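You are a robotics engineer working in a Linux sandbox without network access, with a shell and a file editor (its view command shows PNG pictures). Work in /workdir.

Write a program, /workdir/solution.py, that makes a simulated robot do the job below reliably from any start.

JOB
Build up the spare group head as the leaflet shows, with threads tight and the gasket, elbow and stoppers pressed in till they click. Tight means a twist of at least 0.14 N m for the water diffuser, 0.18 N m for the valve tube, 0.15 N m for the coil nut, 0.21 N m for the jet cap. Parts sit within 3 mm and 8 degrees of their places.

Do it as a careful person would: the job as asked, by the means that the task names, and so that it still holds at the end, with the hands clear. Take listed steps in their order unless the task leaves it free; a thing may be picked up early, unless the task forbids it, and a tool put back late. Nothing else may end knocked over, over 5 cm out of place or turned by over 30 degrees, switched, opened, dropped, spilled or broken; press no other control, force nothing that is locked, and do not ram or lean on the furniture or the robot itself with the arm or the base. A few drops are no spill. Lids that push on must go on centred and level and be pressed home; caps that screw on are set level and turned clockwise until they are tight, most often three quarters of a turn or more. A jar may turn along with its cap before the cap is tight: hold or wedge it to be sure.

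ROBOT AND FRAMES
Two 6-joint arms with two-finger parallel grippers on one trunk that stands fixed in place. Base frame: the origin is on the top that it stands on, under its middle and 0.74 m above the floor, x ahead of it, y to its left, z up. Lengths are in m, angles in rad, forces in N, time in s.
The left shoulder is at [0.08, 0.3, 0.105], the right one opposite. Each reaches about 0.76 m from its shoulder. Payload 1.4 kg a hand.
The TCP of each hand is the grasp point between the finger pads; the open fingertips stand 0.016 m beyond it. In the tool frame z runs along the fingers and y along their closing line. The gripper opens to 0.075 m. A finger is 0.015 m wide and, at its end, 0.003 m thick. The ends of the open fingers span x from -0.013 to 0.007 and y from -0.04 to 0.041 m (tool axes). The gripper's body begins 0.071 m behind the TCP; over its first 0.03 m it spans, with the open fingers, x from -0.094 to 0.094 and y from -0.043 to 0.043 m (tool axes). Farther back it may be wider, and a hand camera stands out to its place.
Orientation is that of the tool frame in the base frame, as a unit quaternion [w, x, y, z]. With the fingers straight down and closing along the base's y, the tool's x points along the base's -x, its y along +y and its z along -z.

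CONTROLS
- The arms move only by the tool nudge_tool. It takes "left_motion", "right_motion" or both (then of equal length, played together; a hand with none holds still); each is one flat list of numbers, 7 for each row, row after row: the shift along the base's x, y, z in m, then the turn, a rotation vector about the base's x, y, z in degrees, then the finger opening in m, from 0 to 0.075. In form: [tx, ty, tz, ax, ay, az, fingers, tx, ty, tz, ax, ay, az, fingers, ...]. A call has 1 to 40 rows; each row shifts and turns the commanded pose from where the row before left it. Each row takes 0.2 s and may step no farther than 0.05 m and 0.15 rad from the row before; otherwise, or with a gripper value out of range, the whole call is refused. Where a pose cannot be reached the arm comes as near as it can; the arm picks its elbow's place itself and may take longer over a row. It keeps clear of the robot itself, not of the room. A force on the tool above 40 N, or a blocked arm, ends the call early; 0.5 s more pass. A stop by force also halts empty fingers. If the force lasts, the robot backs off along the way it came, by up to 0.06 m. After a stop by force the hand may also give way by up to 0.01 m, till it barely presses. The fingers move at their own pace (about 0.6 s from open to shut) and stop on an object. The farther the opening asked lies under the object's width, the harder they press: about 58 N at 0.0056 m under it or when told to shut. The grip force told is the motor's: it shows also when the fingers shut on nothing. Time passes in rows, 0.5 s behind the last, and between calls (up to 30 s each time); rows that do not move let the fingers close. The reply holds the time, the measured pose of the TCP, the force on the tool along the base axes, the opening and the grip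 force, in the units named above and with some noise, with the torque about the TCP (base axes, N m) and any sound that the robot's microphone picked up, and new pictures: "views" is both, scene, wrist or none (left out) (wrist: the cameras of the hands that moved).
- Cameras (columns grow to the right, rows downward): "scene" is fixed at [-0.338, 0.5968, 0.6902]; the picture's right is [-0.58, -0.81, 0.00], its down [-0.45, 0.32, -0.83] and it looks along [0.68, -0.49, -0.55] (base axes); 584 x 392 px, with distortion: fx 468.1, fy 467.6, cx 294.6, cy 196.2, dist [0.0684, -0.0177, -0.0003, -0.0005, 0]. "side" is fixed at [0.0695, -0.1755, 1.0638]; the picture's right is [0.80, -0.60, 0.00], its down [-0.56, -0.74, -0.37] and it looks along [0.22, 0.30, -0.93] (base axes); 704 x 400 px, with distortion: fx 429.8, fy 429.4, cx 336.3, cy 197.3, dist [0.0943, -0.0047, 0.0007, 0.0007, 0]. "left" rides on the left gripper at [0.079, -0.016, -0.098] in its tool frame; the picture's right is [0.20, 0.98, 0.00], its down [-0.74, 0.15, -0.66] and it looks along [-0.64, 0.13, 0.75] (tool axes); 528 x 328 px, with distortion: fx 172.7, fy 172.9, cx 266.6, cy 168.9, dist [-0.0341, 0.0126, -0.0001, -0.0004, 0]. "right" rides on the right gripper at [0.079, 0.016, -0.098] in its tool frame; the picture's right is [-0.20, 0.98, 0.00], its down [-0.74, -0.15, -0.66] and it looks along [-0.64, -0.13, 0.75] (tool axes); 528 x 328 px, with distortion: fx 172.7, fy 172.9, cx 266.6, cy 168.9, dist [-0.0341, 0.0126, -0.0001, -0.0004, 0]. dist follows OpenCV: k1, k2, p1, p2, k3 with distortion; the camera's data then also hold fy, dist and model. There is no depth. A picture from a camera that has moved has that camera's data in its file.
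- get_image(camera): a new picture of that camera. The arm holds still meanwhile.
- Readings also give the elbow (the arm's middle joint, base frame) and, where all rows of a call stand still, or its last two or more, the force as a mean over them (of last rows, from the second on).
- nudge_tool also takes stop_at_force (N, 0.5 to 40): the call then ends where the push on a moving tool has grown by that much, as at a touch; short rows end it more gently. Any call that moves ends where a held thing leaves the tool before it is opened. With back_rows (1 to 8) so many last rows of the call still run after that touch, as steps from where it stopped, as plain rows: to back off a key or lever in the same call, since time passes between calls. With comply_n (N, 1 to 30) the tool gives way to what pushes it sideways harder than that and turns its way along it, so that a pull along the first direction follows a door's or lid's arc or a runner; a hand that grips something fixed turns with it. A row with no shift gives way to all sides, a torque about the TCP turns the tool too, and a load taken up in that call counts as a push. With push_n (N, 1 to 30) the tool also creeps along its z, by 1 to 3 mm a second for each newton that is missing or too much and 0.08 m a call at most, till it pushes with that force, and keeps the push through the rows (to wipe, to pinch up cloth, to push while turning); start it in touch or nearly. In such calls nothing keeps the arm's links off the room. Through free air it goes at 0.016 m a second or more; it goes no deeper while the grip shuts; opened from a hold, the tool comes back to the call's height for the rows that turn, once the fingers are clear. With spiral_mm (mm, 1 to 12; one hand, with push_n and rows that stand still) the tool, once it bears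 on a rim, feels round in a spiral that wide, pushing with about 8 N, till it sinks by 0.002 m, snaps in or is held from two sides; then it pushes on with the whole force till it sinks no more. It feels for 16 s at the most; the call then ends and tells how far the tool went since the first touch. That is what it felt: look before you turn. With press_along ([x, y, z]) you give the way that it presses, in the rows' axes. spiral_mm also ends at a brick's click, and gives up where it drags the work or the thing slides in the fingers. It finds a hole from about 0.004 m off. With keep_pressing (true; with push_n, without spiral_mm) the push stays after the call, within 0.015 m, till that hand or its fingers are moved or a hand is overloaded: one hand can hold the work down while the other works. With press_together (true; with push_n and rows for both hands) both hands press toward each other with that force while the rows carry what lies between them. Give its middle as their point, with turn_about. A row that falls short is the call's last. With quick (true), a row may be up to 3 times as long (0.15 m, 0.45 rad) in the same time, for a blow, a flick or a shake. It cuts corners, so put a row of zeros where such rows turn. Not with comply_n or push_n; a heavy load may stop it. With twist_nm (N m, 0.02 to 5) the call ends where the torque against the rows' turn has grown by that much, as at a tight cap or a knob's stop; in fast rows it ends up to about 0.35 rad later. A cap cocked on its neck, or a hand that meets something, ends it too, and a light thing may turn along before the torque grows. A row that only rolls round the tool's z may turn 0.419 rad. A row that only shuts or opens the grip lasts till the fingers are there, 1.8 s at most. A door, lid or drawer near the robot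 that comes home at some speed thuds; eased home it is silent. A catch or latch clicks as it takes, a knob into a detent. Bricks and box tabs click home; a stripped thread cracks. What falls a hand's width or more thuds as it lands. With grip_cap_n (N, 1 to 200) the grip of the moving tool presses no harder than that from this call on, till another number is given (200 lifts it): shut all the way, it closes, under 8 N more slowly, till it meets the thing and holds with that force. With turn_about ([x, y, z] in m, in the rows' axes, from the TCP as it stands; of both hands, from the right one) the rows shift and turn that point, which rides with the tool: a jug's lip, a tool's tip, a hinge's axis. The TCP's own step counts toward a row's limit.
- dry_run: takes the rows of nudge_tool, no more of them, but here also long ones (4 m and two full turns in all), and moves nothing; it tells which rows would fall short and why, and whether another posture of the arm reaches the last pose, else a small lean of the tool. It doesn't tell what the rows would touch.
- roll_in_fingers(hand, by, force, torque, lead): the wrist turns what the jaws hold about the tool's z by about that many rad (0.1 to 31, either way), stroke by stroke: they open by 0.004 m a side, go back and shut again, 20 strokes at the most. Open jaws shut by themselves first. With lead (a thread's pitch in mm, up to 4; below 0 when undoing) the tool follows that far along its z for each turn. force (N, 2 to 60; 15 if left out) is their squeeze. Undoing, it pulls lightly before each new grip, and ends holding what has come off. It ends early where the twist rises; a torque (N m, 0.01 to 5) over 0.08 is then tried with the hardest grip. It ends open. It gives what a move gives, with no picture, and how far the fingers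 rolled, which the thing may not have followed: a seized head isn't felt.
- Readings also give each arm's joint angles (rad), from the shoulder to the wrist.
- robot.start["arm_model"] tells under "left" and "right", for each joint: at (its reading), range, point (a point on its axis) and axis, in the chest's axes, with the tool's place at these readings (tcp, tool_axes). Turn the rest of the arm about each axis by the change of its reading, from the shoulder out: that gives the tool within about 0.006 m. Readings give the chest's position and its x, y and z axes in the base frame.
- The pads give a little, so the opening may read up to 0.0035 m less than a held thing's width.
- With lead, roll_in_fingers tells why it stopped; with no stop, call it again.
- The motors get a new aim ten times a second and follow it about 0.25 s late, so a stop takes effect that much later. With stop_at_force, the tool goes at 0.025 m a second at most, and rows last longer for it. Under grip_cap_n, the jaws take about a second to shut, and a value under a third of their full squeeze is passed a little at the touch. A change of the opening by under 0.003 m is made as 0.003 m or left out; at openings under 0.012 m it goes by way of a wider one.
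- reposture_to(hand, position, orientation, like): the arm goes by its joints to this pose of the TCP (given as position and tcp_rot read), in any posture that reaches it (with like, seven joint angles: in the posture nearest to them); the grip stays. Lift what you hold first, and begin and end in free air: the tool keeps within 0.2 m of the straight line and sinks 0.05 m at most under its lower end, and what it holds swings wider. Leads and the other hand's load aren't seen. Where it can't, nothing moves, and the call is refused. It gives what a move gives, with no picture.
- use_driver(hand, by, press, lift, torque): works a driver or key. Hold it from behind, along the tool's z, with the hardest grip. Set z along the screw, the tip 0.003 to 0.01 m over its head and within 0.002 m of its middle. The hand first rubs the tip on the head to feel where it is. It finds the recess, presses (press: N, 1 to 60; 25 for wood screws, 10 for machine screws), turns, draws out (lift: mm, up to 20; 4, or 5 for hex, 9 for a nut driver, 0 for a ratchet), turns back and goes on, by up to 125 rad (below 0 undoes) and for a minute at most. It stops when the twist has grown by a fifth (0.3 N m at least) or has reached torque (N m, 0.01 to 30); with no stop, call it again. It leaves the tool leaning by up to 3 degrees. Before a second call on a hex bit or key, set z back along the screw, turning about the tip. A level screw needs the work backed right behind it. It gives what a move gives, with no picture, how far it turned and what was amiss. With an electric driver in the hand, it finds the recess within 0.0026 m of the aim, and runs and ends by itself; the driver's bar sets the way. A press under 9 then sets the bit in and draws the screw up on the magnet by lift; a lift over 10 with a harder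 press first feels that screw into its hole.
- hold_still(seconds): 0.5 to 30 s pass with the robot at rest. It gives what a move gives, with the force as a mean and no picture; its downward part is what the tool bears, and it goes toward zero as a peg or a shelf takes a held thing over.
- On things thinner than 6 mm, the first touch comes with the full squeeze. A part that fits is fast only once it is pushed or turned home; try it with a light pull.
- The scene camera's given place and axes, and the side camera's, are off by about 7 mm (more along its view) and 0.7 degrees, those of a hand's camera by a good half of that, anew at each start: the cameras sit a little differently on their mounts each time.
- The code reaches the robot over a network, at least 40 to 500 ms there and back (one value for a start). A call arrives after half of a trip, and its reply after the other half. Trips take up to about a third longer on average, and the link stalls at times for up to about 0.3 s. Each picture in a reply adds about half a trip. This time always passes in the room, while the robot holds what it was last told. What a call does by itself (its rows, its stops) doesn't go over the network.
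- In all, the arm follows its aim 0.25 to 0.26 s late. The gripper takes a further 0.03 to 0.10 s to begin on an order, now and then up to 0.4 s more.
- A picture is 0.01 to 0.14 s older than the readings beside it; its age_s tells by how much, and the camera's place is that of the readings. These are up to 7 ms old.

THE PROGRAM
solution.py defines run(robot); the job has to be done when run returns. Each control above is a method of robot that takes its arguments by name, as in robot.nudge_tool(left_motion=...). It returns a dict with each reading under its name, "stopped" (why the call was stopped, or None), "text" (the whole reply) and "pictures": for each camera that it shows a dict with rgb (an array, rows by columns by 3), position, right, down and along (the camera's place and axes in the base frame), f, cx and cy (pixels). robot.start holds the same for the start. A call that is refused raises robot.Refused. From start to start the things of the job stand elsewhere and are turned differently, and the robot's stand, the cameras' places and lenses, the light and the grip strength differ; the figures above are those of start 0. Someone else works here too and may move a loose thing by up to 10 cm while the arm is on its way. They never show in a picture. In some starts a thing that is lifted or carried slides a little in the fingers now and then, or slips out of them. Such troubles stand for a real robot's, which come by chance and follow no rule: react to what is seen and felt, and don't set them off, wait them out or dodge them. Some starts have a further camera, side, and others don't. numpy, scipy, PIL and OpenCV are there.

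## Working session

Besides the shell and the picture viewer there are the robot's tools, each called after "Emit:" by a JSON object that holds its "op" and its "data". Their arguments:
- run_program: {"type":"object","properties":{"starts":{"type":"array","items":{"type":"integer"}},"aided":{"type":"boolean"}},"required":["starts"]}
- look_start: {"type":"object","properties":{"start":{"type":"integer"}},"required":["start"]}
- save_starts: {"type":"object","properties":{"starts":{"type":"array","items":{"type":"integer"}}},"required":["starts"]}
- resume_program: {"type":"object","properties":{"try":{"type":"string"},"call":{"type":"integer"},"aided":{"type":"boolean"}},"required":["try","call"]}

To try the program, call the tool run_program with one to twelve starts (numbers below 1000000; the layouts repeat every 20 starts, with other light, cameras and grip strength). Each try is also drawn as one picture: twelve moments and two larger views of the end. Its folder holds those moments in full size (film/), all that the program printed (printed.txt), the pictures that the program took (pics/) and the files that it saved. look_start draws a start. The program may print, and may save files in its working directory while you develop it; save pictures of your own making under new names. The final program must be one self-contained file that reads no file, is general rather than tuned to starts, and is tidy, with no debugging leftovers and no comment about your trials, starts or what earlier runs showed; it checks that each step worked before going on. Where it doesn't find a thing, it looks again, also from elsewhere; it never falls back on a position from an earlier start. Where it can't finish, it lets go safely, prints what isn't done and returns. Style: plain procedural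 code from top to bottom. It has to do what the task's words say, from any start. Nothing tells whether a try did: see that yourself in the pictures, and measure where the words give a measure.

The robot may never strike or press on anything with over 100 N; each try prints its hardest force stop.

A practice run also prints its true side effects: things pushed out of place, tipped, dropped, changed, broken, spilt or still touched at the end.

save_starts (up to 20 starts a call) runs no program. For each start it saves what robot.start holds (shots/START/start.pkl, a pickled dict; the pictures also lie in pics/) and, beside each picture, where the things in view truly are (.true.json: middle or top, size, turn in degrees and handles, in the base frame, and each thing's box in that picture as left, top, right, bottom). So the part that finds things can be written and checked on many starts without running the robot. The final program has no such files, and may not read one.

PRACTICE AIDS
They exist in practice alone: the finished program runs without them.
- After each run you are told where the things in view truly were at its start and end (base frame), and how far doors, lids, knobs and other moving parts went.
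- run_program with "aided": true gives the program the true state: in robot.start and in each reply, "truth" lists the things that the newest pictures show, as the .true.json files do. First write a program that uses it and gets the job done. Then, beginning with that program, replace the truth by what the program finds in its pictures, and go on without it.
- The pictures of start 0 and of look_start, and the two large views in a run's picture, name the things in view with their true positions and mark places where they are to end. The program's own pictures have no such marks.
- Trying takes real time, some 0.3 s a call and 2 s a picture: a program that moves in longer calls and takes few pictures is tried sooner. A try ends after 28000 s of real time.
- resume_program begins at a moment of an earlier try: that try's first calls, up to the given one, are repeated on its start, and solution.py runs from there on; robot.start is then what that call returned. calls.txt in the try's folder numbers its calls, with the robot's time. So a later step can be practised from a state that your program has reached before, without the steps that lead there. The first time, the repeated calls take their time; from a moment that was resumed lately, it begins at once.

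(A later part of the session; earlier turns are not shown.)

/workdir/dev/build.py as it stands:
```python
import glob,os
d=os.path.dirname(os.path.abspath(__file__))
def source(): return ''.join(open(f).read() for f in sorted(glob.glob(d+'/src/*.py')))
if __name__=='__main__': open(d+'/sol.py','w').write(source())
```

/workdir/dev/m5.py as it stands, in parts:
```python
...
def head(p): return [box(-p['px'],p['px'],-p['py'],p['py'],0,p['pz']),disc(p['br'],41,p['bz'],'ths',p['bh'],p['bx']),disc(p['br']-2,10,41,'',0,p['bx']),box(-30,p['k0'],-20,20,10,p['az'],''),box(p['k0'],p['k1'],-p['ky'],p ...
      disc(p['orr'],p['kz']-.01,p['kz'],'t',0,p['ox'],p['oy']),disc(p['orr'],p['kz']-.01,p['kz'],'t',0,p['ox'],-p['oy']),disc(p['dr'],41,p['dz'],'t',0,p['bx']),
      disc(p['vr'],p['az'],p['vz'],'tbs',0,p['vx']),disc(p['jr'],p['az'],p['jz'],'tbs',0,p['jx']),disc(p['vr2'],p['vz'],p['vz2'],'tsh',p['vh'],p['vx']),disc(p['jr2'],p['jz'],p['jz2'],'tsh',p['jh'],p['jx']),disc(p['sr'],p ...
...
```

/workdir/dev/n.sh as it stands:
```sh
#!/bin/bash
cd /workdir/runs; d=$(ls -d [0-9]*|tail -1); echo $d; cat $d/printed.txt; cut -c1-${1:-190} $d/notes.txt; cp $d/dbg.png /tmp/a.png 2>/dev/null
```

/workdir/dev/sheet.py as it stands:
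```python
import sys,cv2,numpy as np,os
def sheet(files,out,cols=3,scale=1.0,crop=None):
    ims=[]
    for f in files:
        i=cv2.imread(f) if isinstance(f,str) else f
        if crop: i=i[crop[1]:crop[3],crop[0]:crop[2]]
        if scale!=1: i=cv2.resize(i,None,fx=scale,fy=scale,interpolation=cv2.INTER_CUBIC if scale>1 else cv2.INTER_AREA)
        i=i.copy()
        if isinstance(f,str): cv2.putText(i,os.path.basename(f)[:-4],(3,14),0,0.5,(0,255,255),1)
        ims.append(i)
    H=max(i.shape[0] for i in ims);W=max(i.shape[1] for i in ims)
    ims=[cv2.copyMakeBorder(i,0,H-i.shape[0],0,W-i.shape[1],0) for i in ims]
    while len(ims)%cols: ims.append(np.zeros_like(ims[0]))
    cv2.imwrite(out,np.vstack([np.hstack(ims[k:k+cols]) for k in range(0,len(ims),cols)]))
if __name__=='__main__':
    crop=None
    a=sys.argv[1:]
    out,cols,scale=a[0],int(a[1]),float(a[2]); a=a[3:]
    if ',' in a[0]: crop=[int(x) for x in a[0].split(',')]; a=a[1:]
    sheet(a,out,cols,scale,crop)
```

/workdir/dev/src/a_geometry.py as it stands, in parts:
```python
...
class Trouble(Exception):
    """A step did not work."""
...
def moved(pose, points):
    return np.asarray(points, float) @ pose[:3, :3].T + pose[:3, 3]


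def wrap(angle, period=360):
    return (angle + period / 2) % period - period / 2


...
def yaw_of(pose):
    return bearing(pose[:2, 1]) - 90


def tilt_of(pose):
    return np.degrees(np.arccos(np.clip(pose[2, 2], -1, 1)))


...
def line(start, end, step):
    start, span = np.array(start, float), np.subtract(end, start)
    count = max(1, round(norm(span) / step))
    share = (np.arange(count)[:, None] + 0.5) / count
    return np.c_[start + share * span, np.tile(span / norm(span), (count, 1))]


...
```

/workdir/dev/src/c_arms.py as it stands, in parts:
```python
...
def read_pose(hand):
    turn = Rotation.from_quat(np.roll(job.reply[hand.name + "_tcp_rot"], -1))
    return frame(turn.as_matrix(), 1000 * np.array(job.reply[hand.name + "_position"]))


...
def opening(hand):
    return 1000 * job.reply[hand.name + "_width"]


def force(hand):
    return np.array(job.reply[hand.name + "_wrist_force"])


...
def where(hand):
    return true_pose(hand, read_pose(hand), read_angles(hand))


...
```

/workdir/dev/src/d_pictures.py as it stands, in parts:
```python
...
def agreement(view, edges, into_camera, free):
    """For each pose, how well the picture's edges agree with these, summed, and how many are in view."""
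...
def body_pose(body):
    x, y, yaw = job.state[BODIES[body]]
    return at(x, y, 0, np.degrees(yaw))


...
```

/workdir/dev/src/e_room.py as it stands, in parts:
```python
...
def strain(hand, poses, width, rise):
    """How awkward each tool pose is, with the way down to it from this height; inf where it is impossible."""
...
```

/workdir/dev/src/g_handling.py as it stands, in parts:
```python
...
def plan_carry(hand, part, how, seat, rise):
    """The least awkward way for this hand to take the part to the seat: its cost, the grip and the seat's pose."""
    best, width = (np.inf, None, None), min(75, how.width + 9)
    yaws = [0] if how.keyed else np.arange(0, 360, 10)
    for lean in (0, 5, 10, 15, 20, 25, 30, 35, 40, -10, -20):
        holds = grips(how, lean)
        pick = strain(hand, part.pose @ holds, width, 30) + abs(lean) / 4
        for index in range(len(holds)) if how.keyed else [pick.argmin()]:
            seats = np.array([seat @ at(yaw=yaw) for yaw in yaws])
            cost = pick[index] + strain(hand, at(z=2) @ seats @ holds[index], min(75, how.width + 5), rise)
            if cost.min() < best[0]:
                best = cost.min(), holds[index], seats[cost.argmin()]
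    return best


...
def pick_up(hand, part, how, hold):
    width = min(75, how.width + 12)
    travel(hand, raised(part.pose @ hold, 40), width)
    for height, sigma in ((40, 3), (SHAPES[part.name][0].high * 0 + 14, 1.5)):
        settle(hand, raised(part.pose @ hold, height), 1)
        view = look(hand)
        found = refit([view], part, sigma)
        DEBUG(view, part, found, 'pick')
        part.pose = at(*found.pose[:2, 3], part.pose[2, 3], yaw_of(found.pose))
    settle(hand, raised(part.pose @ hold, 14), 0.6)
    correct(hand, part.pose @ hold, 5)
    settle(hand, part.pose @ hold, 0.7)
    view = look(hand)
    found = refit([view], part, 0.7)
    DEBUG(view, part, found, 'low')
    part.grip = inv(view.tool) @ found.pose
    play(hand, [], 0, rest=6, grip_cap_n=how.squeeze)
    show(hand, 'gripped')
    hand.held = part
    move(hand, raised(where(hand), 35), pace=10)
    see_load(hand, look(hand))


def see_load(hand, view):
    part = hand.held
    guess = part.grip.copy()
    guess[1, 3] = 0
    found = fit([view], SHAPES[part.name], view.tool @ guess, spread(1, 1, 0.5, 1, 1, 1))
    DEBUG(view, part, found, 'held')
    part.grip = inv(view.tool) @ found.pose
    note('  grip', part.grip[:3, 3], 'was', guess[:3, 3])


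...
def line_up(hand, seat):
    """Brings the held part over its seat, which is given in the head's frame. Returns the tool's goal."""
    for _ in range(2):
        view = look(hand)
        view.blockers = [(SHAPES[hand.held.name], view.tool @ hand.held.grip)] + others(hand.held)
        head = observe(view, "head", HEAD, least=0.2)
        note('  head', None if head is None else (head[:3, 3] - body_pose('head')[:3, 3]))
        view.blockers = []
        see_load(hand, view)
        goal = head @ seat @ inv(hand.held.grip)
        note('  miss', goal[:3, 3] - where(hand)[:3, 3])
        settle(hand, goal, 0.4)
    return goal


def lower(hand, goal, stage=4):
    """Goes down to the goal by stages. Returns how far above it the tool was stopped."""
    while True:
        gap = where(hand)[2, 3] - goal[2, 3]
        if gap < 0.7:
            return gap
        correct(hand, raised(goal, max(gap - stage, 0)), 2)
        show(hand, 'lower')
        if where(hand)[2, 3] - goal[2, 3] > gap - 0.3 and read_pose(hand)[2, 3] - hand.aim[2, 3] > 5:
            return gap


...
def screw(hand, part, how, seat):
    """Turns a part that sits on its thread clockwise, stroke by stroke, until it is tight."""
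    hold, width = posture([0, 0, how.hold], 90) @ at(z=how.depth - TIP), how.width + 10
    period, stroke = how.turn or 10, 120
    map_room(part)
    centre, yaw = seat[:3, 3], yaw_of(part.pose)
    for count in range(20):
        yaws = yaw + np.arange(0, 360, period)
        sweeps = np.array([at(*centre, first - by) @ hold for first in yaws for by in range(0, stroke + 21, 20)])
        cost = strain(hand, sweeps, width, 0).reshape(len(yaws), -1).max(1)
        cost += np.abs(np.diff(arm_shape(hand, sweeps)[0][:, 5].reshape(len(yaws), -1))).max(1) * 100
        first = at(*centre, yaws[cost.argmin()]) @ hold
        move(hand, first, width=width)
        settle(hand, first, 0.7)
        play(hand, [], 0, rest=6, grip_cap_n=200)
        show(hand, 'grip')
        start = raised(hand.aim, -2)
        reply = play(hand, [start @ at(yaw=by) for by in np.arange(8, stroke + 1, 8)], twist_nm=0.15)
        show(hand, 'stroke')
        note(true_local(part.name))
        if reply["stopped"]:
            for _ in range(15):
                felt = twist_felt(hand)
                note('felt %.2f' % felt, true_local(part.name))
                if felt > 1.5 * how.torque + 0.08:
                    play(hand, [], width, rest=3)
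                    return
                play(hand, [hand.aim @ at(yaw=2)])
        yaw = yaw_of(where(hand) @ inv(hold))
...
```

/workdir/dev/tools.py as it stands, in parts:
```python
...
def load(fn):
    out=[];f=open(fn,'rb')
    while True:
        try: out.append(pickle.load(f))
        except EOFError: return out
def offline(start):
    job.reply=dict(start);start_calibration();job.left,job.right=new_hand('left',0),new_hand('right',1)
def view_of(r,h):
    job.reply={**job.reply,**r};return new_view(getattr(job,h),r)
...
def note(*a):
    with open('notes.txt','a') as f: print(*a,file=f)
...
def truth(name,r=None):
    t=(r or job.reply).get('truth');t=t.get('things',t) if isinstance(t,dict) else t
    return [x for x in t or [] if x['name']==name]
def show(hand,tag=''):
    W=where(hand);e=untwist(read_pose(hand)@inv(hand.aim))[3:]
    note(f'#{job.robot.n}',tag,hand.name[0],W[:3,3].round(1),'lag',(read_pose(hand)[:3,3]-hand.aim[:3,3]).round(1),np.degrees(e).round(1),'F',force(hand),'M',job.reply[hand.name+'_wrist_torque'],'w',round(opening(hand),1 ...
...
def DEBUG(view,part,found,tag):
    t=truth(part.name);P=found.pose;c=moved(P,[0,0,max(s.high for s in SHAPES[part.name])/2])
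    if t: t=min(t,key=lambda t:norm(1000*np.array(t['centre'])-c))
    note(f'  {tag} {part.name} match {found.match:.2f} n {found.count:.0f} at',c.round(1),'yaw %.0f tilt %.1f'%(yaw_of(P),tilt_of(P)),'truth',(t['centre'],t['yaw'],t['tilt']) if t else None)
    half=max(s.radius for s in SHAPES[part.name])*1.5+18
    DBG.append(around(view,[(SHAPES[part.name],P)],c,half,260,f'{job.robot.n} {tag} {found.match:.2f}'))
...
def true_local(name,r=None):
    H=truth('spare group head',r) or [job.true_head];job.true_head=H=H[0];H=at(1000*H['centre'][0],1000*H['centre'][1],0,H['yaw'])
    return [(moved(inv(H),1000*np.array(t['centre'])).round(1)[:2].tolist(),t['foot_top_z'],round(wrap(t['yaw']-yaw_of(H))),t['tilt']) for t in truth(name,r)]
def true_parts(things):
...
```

Emit:
{"op": "resume_program", "data": {"try": "013_start0", "call": 49, "aided": true}}

```text
start 0: the program crashed; ended at 218 s after 119 calls; force stops 0; side effects: none; picture: runs/017_start0/film.png
truly, at the start (base frame, m): spare group head middle [0.276, 0.053, 0.028], turned -164.0 degrees; shower cup middle [0.253, 0.437, 0.016], turned -90.0 degrees; valve seal middle [0.243, 0.36, 0.02], turned -90.0 degrees; valve plunger middle [0.298, 0.504, 0.014], turned 43.0 degrees; solenoid coil middle [0.354, 0.325, 0.024], turned -90.0 degrees; coil washer middle [0.246, -0.117, 0.019], turned -90.0 degrees; flow jet middle [0.286, -0.18, 0.017], turned 25.0 degrees; jet strainer middle [0.315, -0.344, 0.011], turned 28.0 degrees; copper ring middle [0.356, -0.18, 0.019], turned -90.0 degrees; water diffuser middle [0.246, 0.303, 0.012], turned -90.0 degrees; blue gasket middle [0.343, 0.433, 0.01], turned -90.0 degrees; valve tube middle [0.301, 0.3, 0.041], turned -90.0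 degrees; coil nut middle [0.301, -0.117, 0.011], turned -90.0 degrees; drain elbow middle [0.358, -0.117, 0.017], turned -90.0 degrees; jet cap middle [0.365, -0.236, 0.019], turned 144.0 degrees; red stopper middle [0.272, -0.241, 0.016], turned -131.0 degrees
truly, at the end (base frame, m): spare group head middle [0.276, 0.053, 0.028], turned -164.0 degrees; shower cup middle [0.253, 0.437, 0.016], turned -90.0 degrees; valve seal middle [0.243, 0.36, 0.02], turned -90.0 degrees; valve plunger middle [0.298, 0.504, 0.014], turned 43.0 degrees; solenoid coil middle [0.354, 0.325, 0.024], turned -90.0 degrees; coil washer middle [0.246, -0.117, 0.019], turned -90.0 degrees; flow jet middle [0.286, -0.18, 0.017], turned 25.0 degrees; jet strainer middle [0.315, -0.344, 0.011], turned 28.0 degrees; copper ring middle [0.356, -0.18, 0.019], turned -90.0 degrees; water diffuser middle [0.345, 0.073, 0.053], turned 106.0 degrees; blue gasket middle [0.343, 0.433, 0.01], turned -90.0 degrees; valve tube middle [0.301, 0.3, 0.041], turned -90.0 degrees; coil nut middle [0.301, -0.117, 0.011], turned -90.0 degrees; drain elbow middle [0.358, -0.117, 0.017], turned -90.0 degrees; jet cap middle [0.365, -0.236, 0.019], turned 144.0 degrees; red stopper middle [0.272, -0.241, 0.016], turned -131.0 degrees
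Traceback (most recent call last):
  File "solution.py", line 7, in run
    screw(h,part,how,at(*part.pose[:2,3],44.4));part.pose=body_pose('head')@how.seat
    ~~~~~^^^^^^^^^^^^^^^^^^^^^^^^^^^^^^^^^^^^^^
  File "/workdir/dev/src/g_handling.py", line 141, in screw
    raise Trouble("the %s did not come tight" % part.name)
tools.Trouble: the water diffuser did not come tight
```

```bash
/workdir/dev/n.sh 170 | grep -v grip
```

```text
017_start0
Traceback (most recent call last):
  File "solution.py", line 7, in run
    screw(h,part,how,at(*part.pose[:2,3],44.4));part.pose=body_pose('head')@how.seat
    ~~~~~^^^^^^^^^^^^^^^^^^^^^^^^^^^^^^^^^^^^^^
  File "/workdir/dev/src/g_handling.py", line 141, in screw
    raise Trouble("the %s did not come tight" % part.name)
tools.Trouble: the water diffuser did not come tight
  #57 nudge_tool: left hand out of reach, approached as far as the arm can: row 10 (row 10: joint 6 at its end (1 is at the shoulder); short by 0.001 m and 0.14 rad)
#57 stroke l [345.8  71.7  62.4] lag [0. 0. 0.] [-0.  0.  0.] F [1.  0.1 1.2] M [-0.09, 0.12, 0.06] w 28.8 57.8
[([-71.8, -0.2], [0.048, 0.059], -89, 0)]
  #65 nudge_tool: left hand out of reach, approached as far as the arm can: row 1 (row 1: joint 6 at its end (1 is at the shoulder); short by 0.002 m and 0.14 rad)
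#65 stroke l [346.1  72.8  61.2] lag [0. 0. 0.] [-0.  0.  0.] F [-0.7  0.1 -0.1] M [0.07, 0.02, 0.05] w 28.8 57.7
[([-71.8, -0.2], [0.048, 0.059], -89, 0)]
  #69 nudge_tool: left hand out of reach, approached as far as the arm can: row 1 (row 1: joint 6 at its end (1 is at the shoulder); short by 0.002 m and 0.14 rad)
#69 stroke l [345.8  71.9  61.2] lag [0. 0. 0.] [-0.  0. -0.] F [ 0.6  1.3 -0.6] M [-0.17, 0.04, 0.01] w 28.8 58.3
[([-71.8, -0.2], [0.048, 0.059], -89, 0)]
  #77 nudge_tool: left hand out of reach, approached as far as the arm can: row 1 (row 1: joint 6 at its end (1 is at the shoulder); short by 0.003 m and 0.14 rad)
#77 stroke l [346.2  72.7  63.5] lag [0. 0. 0.] [-0.  0. -0.] F [ 0.2 -0.5  0.1] M [0.0, -0.01, -0.02] w 28.8 58.2
[([-71.8, -0.2], [0.048, 0.059], -89, 0)]
  #82 nudge_tool: left hand out of reach, approached as far as the arm can: row 1 (row 1: joint 6 at its end (1 is at the shoulder); short by 0.002 m and 0.14 rad)
#82 stroke l [345.8  72.4  61.1] lag [0. 0. 0.] [ 0. -0. -0.] F [ 1.5 -1.5  0.7] M [0.2, 0.11, 0.03] w 28.8 57.8
[([-71.8, -0.2], [0.048, 0.059], -89, 0)]
  #87 nudge_tool: left hand out of reach, approached as far as the arm can: row 1 (row 1: joint 6 at its end (1 is at the shoulder); short by 0.002 m and 0.14 rad)
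#87 stroke l [346.3  72.3  63. ] lag [0. 0. 0.] [-0.  0. -0.] F [-0.8  1.1  0.7] M [-0.08, -0.03, -0.03] w 28.8 57.2
[([-71.8, -0.2], [0.048, 0.059], -89, 0)]
  #95 nudge_tool: left hand out of reach, approached as far as the arm can: row 1 (row 1: joint 6 at its end (1 is at the shoulder); short by 0.002 m and 0.14 rad)
#95 stroke l [346.7  72.6  62.7] lag [0. 0. 0.] [ 0. -0. -0.] F [ 0.1 -0.1 -0.2] M [-0.05, -0.03, 0.03] w 28.8 58.5
[([-71.8, -0.2], [0.048, 0.059], -89, 0)]
  #101 nudge_tool: left hand out of reach, approached as far as the arm can: row 1 (row 1: joint 6 at its end (1 is at the shoulder); short by 0.002 m and 0.14 rad)
#101 stroke l [346.8  72.5  62. ] lag [0. 0. 0.] [-0. -0. -0.] F [-1.6  0.7  0.5] M [-0.09, -0.09, -0.01] w 28.8 58.0
[([-71.8, -0.2], [0.048, 0.059], -89, 0)]
  #105 nudge_tool: left hand out of reach, approached as far as the arm can: row 1 (row 1: joint 6 at its end (1 is at the shoulder); short by 0.002 m and 0.14 rad)
#105 stroke l [345.6  71.9  62.1] lag [0. 0. 0.] [ 0. -0. -0.] F [ 1.5 -0.9  1. ] M [0.36, 0.17, 0.04] w 28.8 58.0
[([-71.8, -0.2], [0.048, 0.059], -89, 0)]
  #112 nudge_tool: left hand out of reach, approached as far as the arm can: row 1 (row 1: joint 6 at its end (1 is at the shoulder); short by 0.003 m and 0.14 rad)
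#112 stroke l [346.8  73.1  61.2] lag [0. 0. 0.] [ 0. -0. -0.] F [-0.7  0.1 -0.7] M [-0.02, -0.01, 0.01] w 28.8 58.5
[([-71.8, -0.2], [0.048, 0.059], -89, 0)]
  #118 nudge_tool: left hand out of reach, approached as far as the arm can: row 1 (row 1: joint 6 at its end (1 is at the shoulder); short by 0.002 m and 0.14 rad)
#118 stroke l [345.9  72.1  61.4] lag [0. 0. 0.] [ 0.  0. -0.] F [ 0.4 -0.2 -0.5] M [0.05, 0.0, 0.04] w 28.8 58.5
[([-71.8, -0.2], [0.048, 0.059], -90, 0)]
  #126 nudge_tool: left hand out of reach, approached as far as the arm can: row 1 (row 1: joint 6 at its end (1 is at the shoulder); short by 0.002 m and 0.14 rad)
#126 stroke l [346.1  72.5  60.1] lag [0. 0. 0.] [-0.  0. -0.] F [-0.8  1.4  0.7] M [-0.01, -0.04, 0.01] w 28.8 57.7
[([-71.8, -0.2], [0.048, 0.059], -90, 0)]
  #132 nudge_tool: left hand out of reach, approached as far as the arm can: row 1 (row 1: joint 6 at its end (1 is at the shoulder); short by 0.002 m and 0.14 rad)
#132 stroke l [346.1  72.2  62.1] lag [0. 0. 0.] [-0.  0.  0.] F [-0.5  0.7  0.6] M [0.0, -0.08, -0.02] w 28.8 57.8
[([-71.8, -0.2], [0.048, 0.059], -90, 0)]
  #139 nudge_tool: left hand out of reach, approached as far as the arm can: row 1 (row 1: joint 6 at its end (1 is at the shoulder); short by 0.003 m and 0.14 rad)
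#139 stroke l [346.1  72.3  61.9] lag [0. 0. 0.] [-0.  0.  0.] F [ 0.2 -0.7  1.1] M [0.01, 0.03, -0.08] w 28.8 58.5
[([-71.8, -0.2], [0.048, 0.059], -90, 0)]
  #143 nudge_tool: left hand out of reach, approached as far as the arm can: row 1 (row 1: joint 6 at its end (1 is at the shoulder); short by 0.002 m and 0.14 rad)
#143 stroke l [345.7  71.9  62.1] lag [0. 0. 0.] [-0.  0.  0.] F [-0.6  1.   0.9] M [0.0, 0.0, -0.04] w 28.8 57.6
[([-71.8, -0.2], [0.048, 0.059], -90, 0)]
  #148 nudge_tool: left hand out of reach, approached as far as the arm can: row 1 (row 1: joint 6 at its end (1 is at the shoulder); short by 0.002 m and 0.14 rad)
#148 stroke l [345.8  72.   62.2] lag [0. 0. 0.] [ 0. -0. -0.] F [0.4 1.4 0.2] M [-0.07, 0.03, 0.03] w 28.8 57.8
[([-71.8, -0.2], [0.048, 0.059], -90, 0)]
  #152 nudge_tool: left hand out of reach, approached as far as the arm can: row 1 (row 1: joint 6 at its end (1 is at the shoulder); short by 0.002 m and 0.14 rad)
#152 stroke l [346.1  72.1  62. ] lag [0. 0. 0.] [-0.  0. -0.] F [0.2 0.8 0.3] M [-0.02, 0.05, 0.0] w 28.8 57.8
[([-71.8, -0.2], [0.048, 0.059], -90, 0)]
  #156 nudge_tool: left hand out of reach, approached as far as the arm can: row 1 (row 1: joint 6 at its end (1 is at the shoulder); short by 0.002 m and 0.14 rad)
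#156 stroke l [345.7  72.4  61.4] lag [0. 0. 0.] [-0.  0. -0.] F [-0.5  1.4  0.5] M [-0.02, -0.01, 0.0] w 28.8 58.3
[([-71.8, -0.2], [0.048, 0.059], -90, 0)]
  #163 nudge_tool: left hand out of reach, approached as far as the arm can: row 1 (row 1: joint 6 at its end (1 is at the shoulder); short by 0.002 m and 0.14 rad)
#163 stroke l [346.1  72.5  61.7] lag [0. 0. 0.] [ 0. -0. -0.] F [ 0.1  0.2 -0.2] M [-0.01, 0.0, 0.0] w 28.8 57.9
[([-71.8, -0.2], [0.048, 0.059], -90, 0)]
  #167 nudge_tool: left hand out of reach, approached as far as the arm can: row 1 (row 1: joint 6 at its end (1 is at the shoulder); short by 0.002 m and 0.14 rad)
#167 stroke l [345.4  72.1  61.5] lag [0. 0. 0.] [-0. -0. -0.] F [-0.8  2.5  0.2] M [-0.22, -0.12, 0.01] w 28.8 57.7
[([-71.8, -0.2], [0.048, 0.059], -90, 0)]
```

View /tmp/a.png

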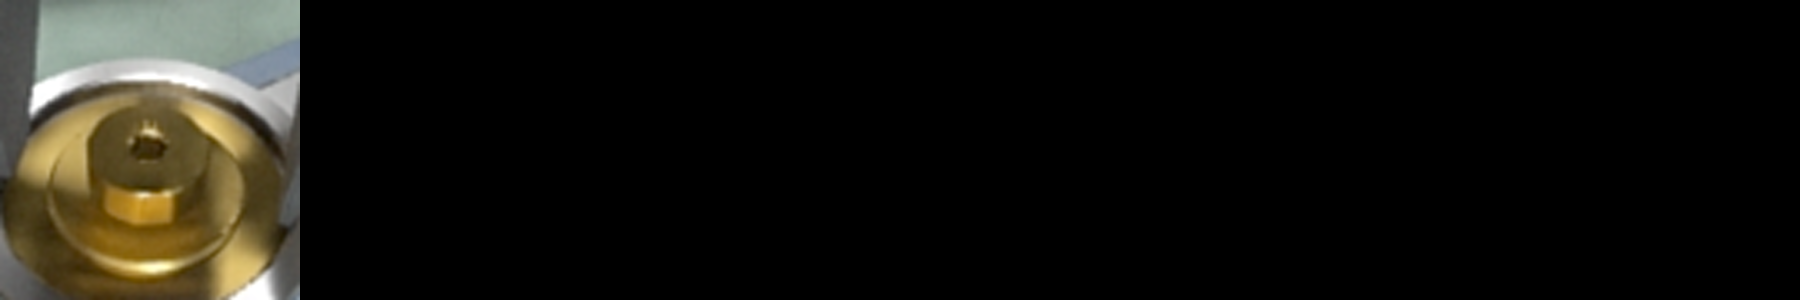

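```bash
cd /workdir/dev; python3 - <<'E'
s=open('src/g_handling.py').read()
s=s.replace("strain(hand, at(z=2) @ seats","strain(hand, at(z=4) @ seats").replace("cost = strain(hand, sweeps, width, 0)","cost = strain(hand, at(z=4) @ sweeps, width, 0)")
s=s.replace("        first = at(*centre, yaws[cost.argmin()]) @ hold\n","""        if np.isinf(cost.min()):
            raise Trouble("no room to turn the %s" % part.name)
        first = at(*centre, yaws[cost.argmin()]) @ hold
""")
s=s.replace("        show(hand, 'grip')\n","").replace("""        show(hand, 'stroke')
        note(true_local(part.name))
""","""        note('stroke',job.robot.n,where(hand)[:3,3].round(1),opening(hand),job.reply[hand.name+'_wrist_torque'],true_local(part.name))
""")
s=s.replace("        show(hand, 'lower')\n","        note('  low', job.robot.n, (where(hand)[:3,3]-goal[:3,3]).round(1), 'lag %.1f'%(read_pose(hand)[2,3]-hand.aim[2,3]), force(hand), true_local(hand.held.name))\n")
s=s.replace("    show(hand, 'gripped')\n","    note('  gripped', job.robot.n, opening(hand), job.reply[hand.name+'_grasp_force'])\n")
s=s.replace("    note('  grip', part.grip[:3, 3], 'was', guess[:3, 3])\n","").replace("        note('  head', None if head is None else (head[:3, 3] - body_pose('head')[:3, 3]))\n","").replace("        note('  miss', goal[:3, 3] - where(hand)[:3, 3])\n","")
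open('src/g_handling.py','w').write(s)
s=open('tools.py').read()
s=s.replace("""    note(f'  {tag} {part.name} match {found.match:.2f} n {found.count:.0f} at',c.round(1),'yaw %.0f tilt %.1f'%(yaw_of(P),tilt_of(P)),'truth',(t['centre'],t['yaw'],t['tilt']) if t else None)""",
"""    note(f'  {tag} m{found.match:.2f} n{found.count:.0f}',*(['err',(c-1000*np.array(t['centre'])).round(1),'yaw %.0f tilt %.1f/%d'%(wrap(yaw_of(P)-t['yaw']),tilt_of(P),t['tilt'])] if t else []))""")
s=s.replace("    return [(moved(inv(H),1000*np.array(t['centre'])).round(1)[:2].tolist(),t['foot_top_z'],round(wrap(t['yaw']-yaw_of(H))),t['tilt']) for t in truth(name,r)]",
"    return ' '.join('<%.1f %.1f z%d-%d y%d t%d>'%(*moved(inv(H),1000*np.array(t['centre']))[:2],*np.round(1000*np.array(t['foot_top_z'])),round(wrap(t['yaw']-yaw_of(H))),t['tilt']) for t in truth(name,r))")
open('tools.py','w').write(s)
E
sed -i 's/cp $d\/dbg.png/rm -f \/tmp\/a.png; cp $d\/dbg.png/; s/cat $d\/printed.txt/tail -4 $d\/printed.txt/' n.sh
```

```text
(no output)
```

Emit:
{"op": "resume_program", "data": {"try": "013_start0", "call": 49, "aided": true}}

```text
start 0: the program crashed; ended at 91 s after 1 calls; force stops 0; side effects: none; picture: runs/018_start0/film.png
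truly, at the start (base frame, m): spare group head middle [0.276, 0.053, 0.028], turned -164.0 degrees; shower cup middle [0.253, 0.437, 0.016], turned -90.0 degrees; valve seal middle [0.243, 0.36, 0.02], turned -90.0 degrees; valve plunger middle [0.298, 0.504, 0.014], turned 43.0 degrees; solenoid coil middle [0.354, 0.325, 0.024], turned -90.0 degrees; coil washer middle [0.246, -0.117, 0.019], turned -90.0 degrees; flow jet middle [0.286, -0.18, 0.017], turned 25.0 degrees; jet strainer middle [0.315, -0.344, 0.011], turned 28.0 degrees; copper ring middle [0.356, -0.18, 0.019], turned -90.0 degrees; water diffuser middle [0.246, 0.303, 0.012], turned -90.0 degrees; blue gasket middle [0.343, 0.433, 0.01], turned -90.0 degrees; valve tube middle [0.301, 0.3, 0.041], turned -90.0 degrees; coil nut middle [0.301, -0.117, 0.011], turned -90.0 degrees; drain elbow middle [0.358, -0.117, 0.017], turned -90.0 degrees; jet cap middle [0.365, -0.236, 0.019], turned 144.0 degrees; red stopper middle [0.272, -0.241, 0.016], turned -131.0 degrees
truly, at the end (base frame, m): spare group head middle [0.276, 0.053, 0.028], turned -164.0 degrees; shower cup middle [0.253, 0.437, 0.016], turned -90.0 degrees; valve seal middle [0.243, 0.36, 0.02], turned -90.0 degrees; valve plunger middle [0.298, 0.504, 0.014], turned 43.0 degrees; solenoid coil middle [0.354, 0.325, 0.024], turned -90.0 degrees; coil washer middle [0.246, -0.117, 0.019], turned -90.0 degrees; flow jet middle [0.286, -0.18, 0.017], turned 25.0 degrees; jet strainer middle [0.315, -0.344, 0.011], turned 28.0 degrees; copper ring middle [0.356, -0.18, 0.019], turned -90.0 degrees; water diffuser middle [0.345, 0.073, 0.054], turned 177.0 degrees; blue gasket middle [0.343, 0.433, 0.01], turned -90.0 degrees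; valve tube middle [0.301, 0.3, 0.041], turned -90.0 degrees; coil nut middle [0.301, -0.117, 0.011], turned -90.0 degrees; drain elbow middle [0.358, -0.117, 0.017], turned -90.0 degrees; jet cap middle [0.365, -0.236, 0.019], turned 144.0 degrees; red stopper middle [0.272, -0.241, 0.016], turned -131.0 degrees
Traceback (most recent call last):
  File "solution.py", line 7, in run
    screw(h,part,how,at(*part.pose[:2,3],44.4));part.pose=body_pose('head')@how.seat
    ~~~~~^^^^^^^^^^^^^^^^^^^^^^^^^^^^^^^^^^^^^^
  File "/workdir/dev/src/g_handling.py", line 120, in screw
    raise Trouble("no room to turn the %s" % part.name)
tools.Trouble: no room to turn the water diffuser
```

```bash
/workdir/dev/n.sh 170
```

```text
018_start0
    ~~~~~^^^^^^^^^^^^^^^^^^^^^^^^^^^^^^^^^^^^^^
  File "/workdir/dev/src/g_handling.py", line 120, in screw
    raise Trouble("no room to turn the %s" % part.name)
tools.Trouble: no room to turn the water diffusercut: 018_start0/notes.txt: No such file or directory
```

View /tmp/a.png

```text
The path /tmp/a.png does not exist. Please provide a valid path.
```

```bash
cd /workdir/dev; cat > t9.py <<'E'
from tools import *
st=pickle.load(open('../shots/0/start.pkl','rb'));offline(st)
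n,d=pickle.load(open('../runs/011_start0/cp_cal.pkl','rb'));job.state=d['state']
L3=load('../runs/011_start0/log.pkl')
V=[view_of(r,h) for n,name,kw,r in L3[0:17] for h in r['pictures']]
xs=np.arange(380,560,1.);zs=np.arange(-30,200,1.)
e=line([0,-200,0],[0,350,0],8);P=np.array([at(x,0,z) for z in zs for x in xs]);tot=0;cnt=0
for v in V:
    a,b=agreement(v,e,inv(v.camera)@P,v.free);tot=tot+a;cnt=cnt+b
S=(tot/(cnt+20)).reshape(len(zs),len(xs)).astype('f4')
m=(S==cv2.dilate(S,np.ones((9,9))))&(S>.25)
for i,j in zip(*np.nonzero(m)): print(xs[j],zs[i],S[i,j].round(2))
cv2.imwrite('/tmp/a.png',cv2.resize(np.clip(S[::-1]*400,0,255).astype('u1'),None,fx=2,fy=2))
E
python3 t9.py; python3 sheet.py /tmp/b.png 5 0.55 $(for s in 0 1 2 4 5 6 8 9 11 12 13 15 17 18 19; do ls ../shots/$s/pics/*scene.png; done)
```

```text
462.0 -20.0 0.3
443.0 1.0 0.41
456.0 104.0 0.29
454.0 111.0 0.35
447.0 112.0 0.33
439.0 113.0 0.36
557.0 123.0 0.3
552.0 125.0 0.31
544.0 128.0 0.31
406.0 129.0 0.25
518.0 137.0 0.26
556.0 139.0 0.44
510.0 140.0 0.26
528.0 147.0 0.39
522.0 149.0 0.38
541.0 150.0 0.37
516.0 151.0 0.38
474.0 156.0 0.32
477.0 162.0 0.44
497.0 162.0 0.36
449.0 163.0 0.3
440.0 166.0 0.34
458.0 167.0 0.38
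442.0 172.0 0.35
435.0 174.0 0.37
394.0 183.0 0.34
403.0 184.0 0.39
418.0 184.0 0.36
385.0 189.0 0.33
```

View /tmp/b.png

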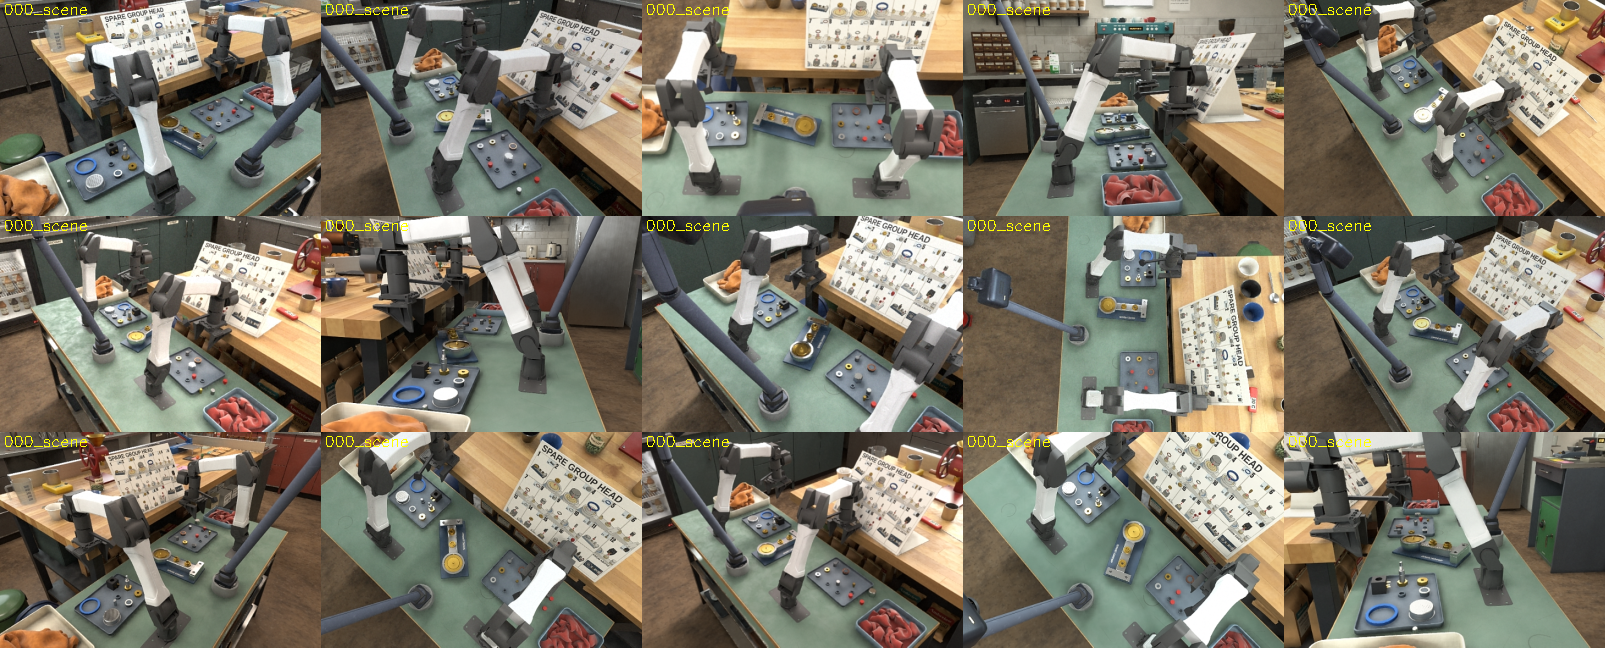

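```bash
cd /workdir/dev; python3 - <<'E'
import pickle,numpy as np
g=np.zeros((800,420),'f4');g[int((520+800)/2):]=100;g[:int((800-380)/2)]=100;g[:,int((473+200)/2):]=400
pickle.dump(g,open('/workdir/runs/013_start0/ground.pkl','wb'))
E
```

```text
(no output)
```

Emit:
{"op": "resume_program", "data": {"try": "013_start0", "call": 49, "aided": true}}

```text
start 0: the program ran to its end; ended at 345 s after 192 calls; force stops 0; side effects: group gasket is still touched; picture: runs/019_start0/film.png
truly, at the start (base frame, m): spare group head middle [0.276, 0.053, 0.028], turned -164.0 degrees; shower cup middle [0.253, 0.437, 0.016], turned -90.0 degrees; valve seal middle [0.243, 0.36, 0.02], turned -90.0 degrees; valve plunger middle [0.298, 0.504, 0.014], turned 43.0 degrees; solenoid coil middle [0.354, 0.325, 0.024], turned -90.0 degrees; coil washer middle [0.246, -0.117, 0.019], turned -90.0 degrees; flow jet middle [0.286, -0.18, 0.017], turned 25.0 degrees; jet strainer middle [0.315, -0.344, 0.011], turned 28.0 degrees; copper ring middle [0.356, -0.18, 0.019], turned -90.0 degrees; water diffuser middle [0.246, 0.303, 0.012], turned -90.0 degrees; blue gasket middle [0.343, 0.433, 0.01], turned -90.0 degrees; valve tube middle [0.301, 0.3, 0.041], turned -90.0 degrees; coil nut middle [0.301, -0.117, 0.011], turned -90.0 degrees; drain elbow middle [0.358, -0.117, 0.017], turned -90.0 degrees; jet cap middle [0.365, -0.236, 0.019], turned 144.0 degrees; red stopper middle [0.272, -0.241, 0.016], turned -131.0 degrees
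truly, at the end (base frame, m): spare group head middle [0.276, 0.053, 0.028], turned -164.0 degrees; shower cup middle [0.345, 0.073, 0.05], turned -124.0 degrees; valve seal middle [0.243, 0.36, 0.02], turned -90.0 degrees; valve plunger middle [0.298, 0.504, 0.014], turned 43.0 degrees; solenoid coil middle [0.354, 0.325, 0.024], turned -90.0 degrees; coil washer middle [0.246, -0.117, 0.019], turned -90.0 degrees; flow jet middle [0.286, -0.18, 0.017], turned 25.0 degrees; jet strainer middle [0.315, -0.344, 0.011], turned 28.0 degrees; copper ring middle [0.356, -0.18, 0.019], turned -90.0 degrees; blue gasket middle [0.338, 0.076, 0.096], turned -79.0 degrees; valve tube middle [0.301, 0.3, 0.041], turned -90.0 degrees; coil nut middle [0.301, -0.117, 0.011], turned -90.0 degrees; drain elbow middle [0.358, -0.117, 0.017], turned -90.0 degrees; jet cap middle [0.365, -0.236, 0.019], turned 144.0 degrees; red stopper middle [0.272, -0.241, 0.016], turned -131.0 degrees; red stopper middle [0.25, -0.343, 0.01], turned -20.0 degrees
```

```bash
/workdir/dev/n.sh 170
```

```text
019_start0
stroke 57 [345.5  71.2  62.2] 28.2 [-0.13, -0.24, 0.04] <-71.8 -0.2 z48-59 y-136 t0>
stroke 64 [345.5  71.3  61.5] 28.2 [0.12, 0.18, 0.06] <-71.8 -0.2 z47-59 y106 t0>
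stroke 72 [345.7  71.4  62.9] 28.2 [0.07, -0.09, 0.03] <-71.8 -0.2 z47-58 y-14 t0>
stroke 80 [345.6  71.   62.3] 28.1 [-0.17, -0.02, 0.04] <-71.8 -0.2 z46-58 y-132 t0>
stroke 87 [345.9  71.7  62.4] 28.1 [0.12, 0.17, 0.08] <-71.8 -0.2 z46-57 y108 t0>
stroke 95 [345.5  71.   62.1] 28.1 [-0.09, 0.04, 0.05] <-71.8 -0.2 z45-57 y-11 t0>
stroke 100 [345.8  72.3  62.2] 28.7 [0.07, 0.13, 0.03] <-71.8 -0.2 z45-57 y-129 t0>
stroke 108 [346.6  72.7  64.6] 28.6 [-0.05, 0.03, 0.05] <-71.8 -0.2 z45-56 y113 t0>
stroke 113 [346.   72.2  62.2] 28.299999999999997 [-0.02, -0.04, 0.06] <-71.8 -0.2 z44-56 y-2 t0>
  #121 nudge_tool: stopped in row 3 (left hand): the torque grew by the amount asked; the commanded pose is now the measured one
stroke 121 [347.3  72.5  63. ] 28.1 [-0.1, -0.04, -0.08] <-71.8 -0.2 z44-56 y-7 t0>
felt -0.15 <-71.8 -0.2 z44-56 y-7 t0>
felt 0.04 <-71.8 -0.2 z44-56 y-7 t0>
felt 0.12 <-71.8 -0.2 z44-56 y-8 t0>
felt 0.16 <-71.8 -0.2 z44-56 y-10 t0>
felt 0.18 <-71.8 -0.2 z44-56 y-12 t0>
felt 0.22 <-71.8 -0.2 z44-56 y-13 t0>
felt 0.21 <-71.8 -0.2 z44-56 y-15 t0>
felt 0.25 <-71.8 -0.2 z44-56 y-16 t0>
felt 0.18 <-71.8 -0.2 z44-56 y-19 t0>
felt 0.32 <-71.8 -0.2 z44-56 y-19 t0>
DONE 162 <-71.8 -0.2 z44-56 y-19 t0>
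shower cup cost 0.3 lean 0
  pick m0.43 n142 err [0.4 3.7 0.5] yaw 0 tilt 0.1/0
  pick m0.43 n158 err [ 2.8  3.6 -0.9] yaw 0 tilt 0.1/0
  low m0.42 n167 err [ 3.1  3.4 -0.5] yaw -0 tilt 0.3/0
  gripped 180 56.300000000000004 6.7
  held m0.46 n134 err [ 3.5  2.7 -0.1] yaw -1 tilt 2.0/1
  held m0.48 n130 err [ 2.  -2.3 -1.8] yaw -0 tilt 0.9/1
  held m0.48 n130 err [ 2.9 -1.2 -2.3] yaw 0 tilt 1.0/2
over 191 <-71.4 -2.4 z60-82 y40 t2>
  low 192 [-0.1 -0.4 16.9] lag -0.2 [ 0.  -0.7  0.1] <-71.4 -2.4 z56-78 y41 t2>
  low 193 [ 0.5 -0.6 11.9] lag -1.2 [0.5 0.1 0.3] <-71.2 -1.4 z51-73 y41 t2>
  low 194 [0.5 0.4 7.9] lag -1.2 [-1.   1.1 -0.5] <-71.2 -1.4 z47-69 y40 t2>
  low 195 [-0.1 -0.2  6.9] lag 1.8 [-0.4 -1.2  0.4] <-71.2 -1.4 z46-68 y40 t2>
  low 196 [ 0.6 -0.3  3.8] lag 2.7 [ 0.4 -0.6  0.5] <-72.4 -2.1 z43-66 y40 t2>
  low 197 [ 0.9 -1.   0.5] lag 3.2 [ 1.  -0.3  1.3] <-71.8 -0.2 z40-62 y40 t2>
gap 0.5201297089282164 197
open <-71.8 -0.2 z40-60 y40 t0>
left 199 <-71.8 -0.2 z40-60 y40 t0>
blue gasket cost 0.5 lean 0
  pick m0.73 n237 err [ 0.3  2.4 -0.1] yaw 0 tilt 0.1/0
  pick m0.70 n268 err [0.9 2.1 0.1] yaw 0 tilt 0.2/0
  low m0.22 n281 err [ 6.  -1.9 -0.2] yaw -14 tilt 0.1/0
  gripped 220 44.8 5.7
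  held m0.10 n237 err [ 7.8 -0.1 -0.6] yaw -14 tilt 1.0/1
  held m0.11 n237 err [ 7.3 -2.9 -0.7] yaw -14 tilt 0.3/0
  held m0.10 n237 err [ 7.  -4.1 -0.5] yaw -14 tilt 0.7/0
over 234 <-67.2 -5.7 z69-78 y85 t1>
  low 235 [ 0.7 -0.6 23.9] lag 0.6 [-1.4  0.3 -0.2] <-66.9 -4.7 z66-75 y84 t0>
  low 236 [ 0.3 -0.5 19.3] lag 0.1 [ 1.  -0.7  1.3] <-66.9 -4.7 z61-70 y84 t0>
  low 237 [ 0.6 -0.1 17.9] lag 2.6 [ 1.5 -0.8  2.7] <-66.9 -4.7 z60-69 y84 t0>
  low 238 [ 0.4 -0.4 17.5] lag 6.3 [-0.2  0.4  4.9] <-66.9 -4.7 z60-69 y84 t0>
  low 239 [ 0.3 -0.3 17.5] lag 10.3 [1.2 0.3 5.2] <-66.9 -4.7 z60-69 y84 t0>
gap 17.54748274855789 239
open <-66.9 -4.7 z60-69 y84 t0>
left 241 <-65.9 -5.0 z91-100 y85 t0>
```

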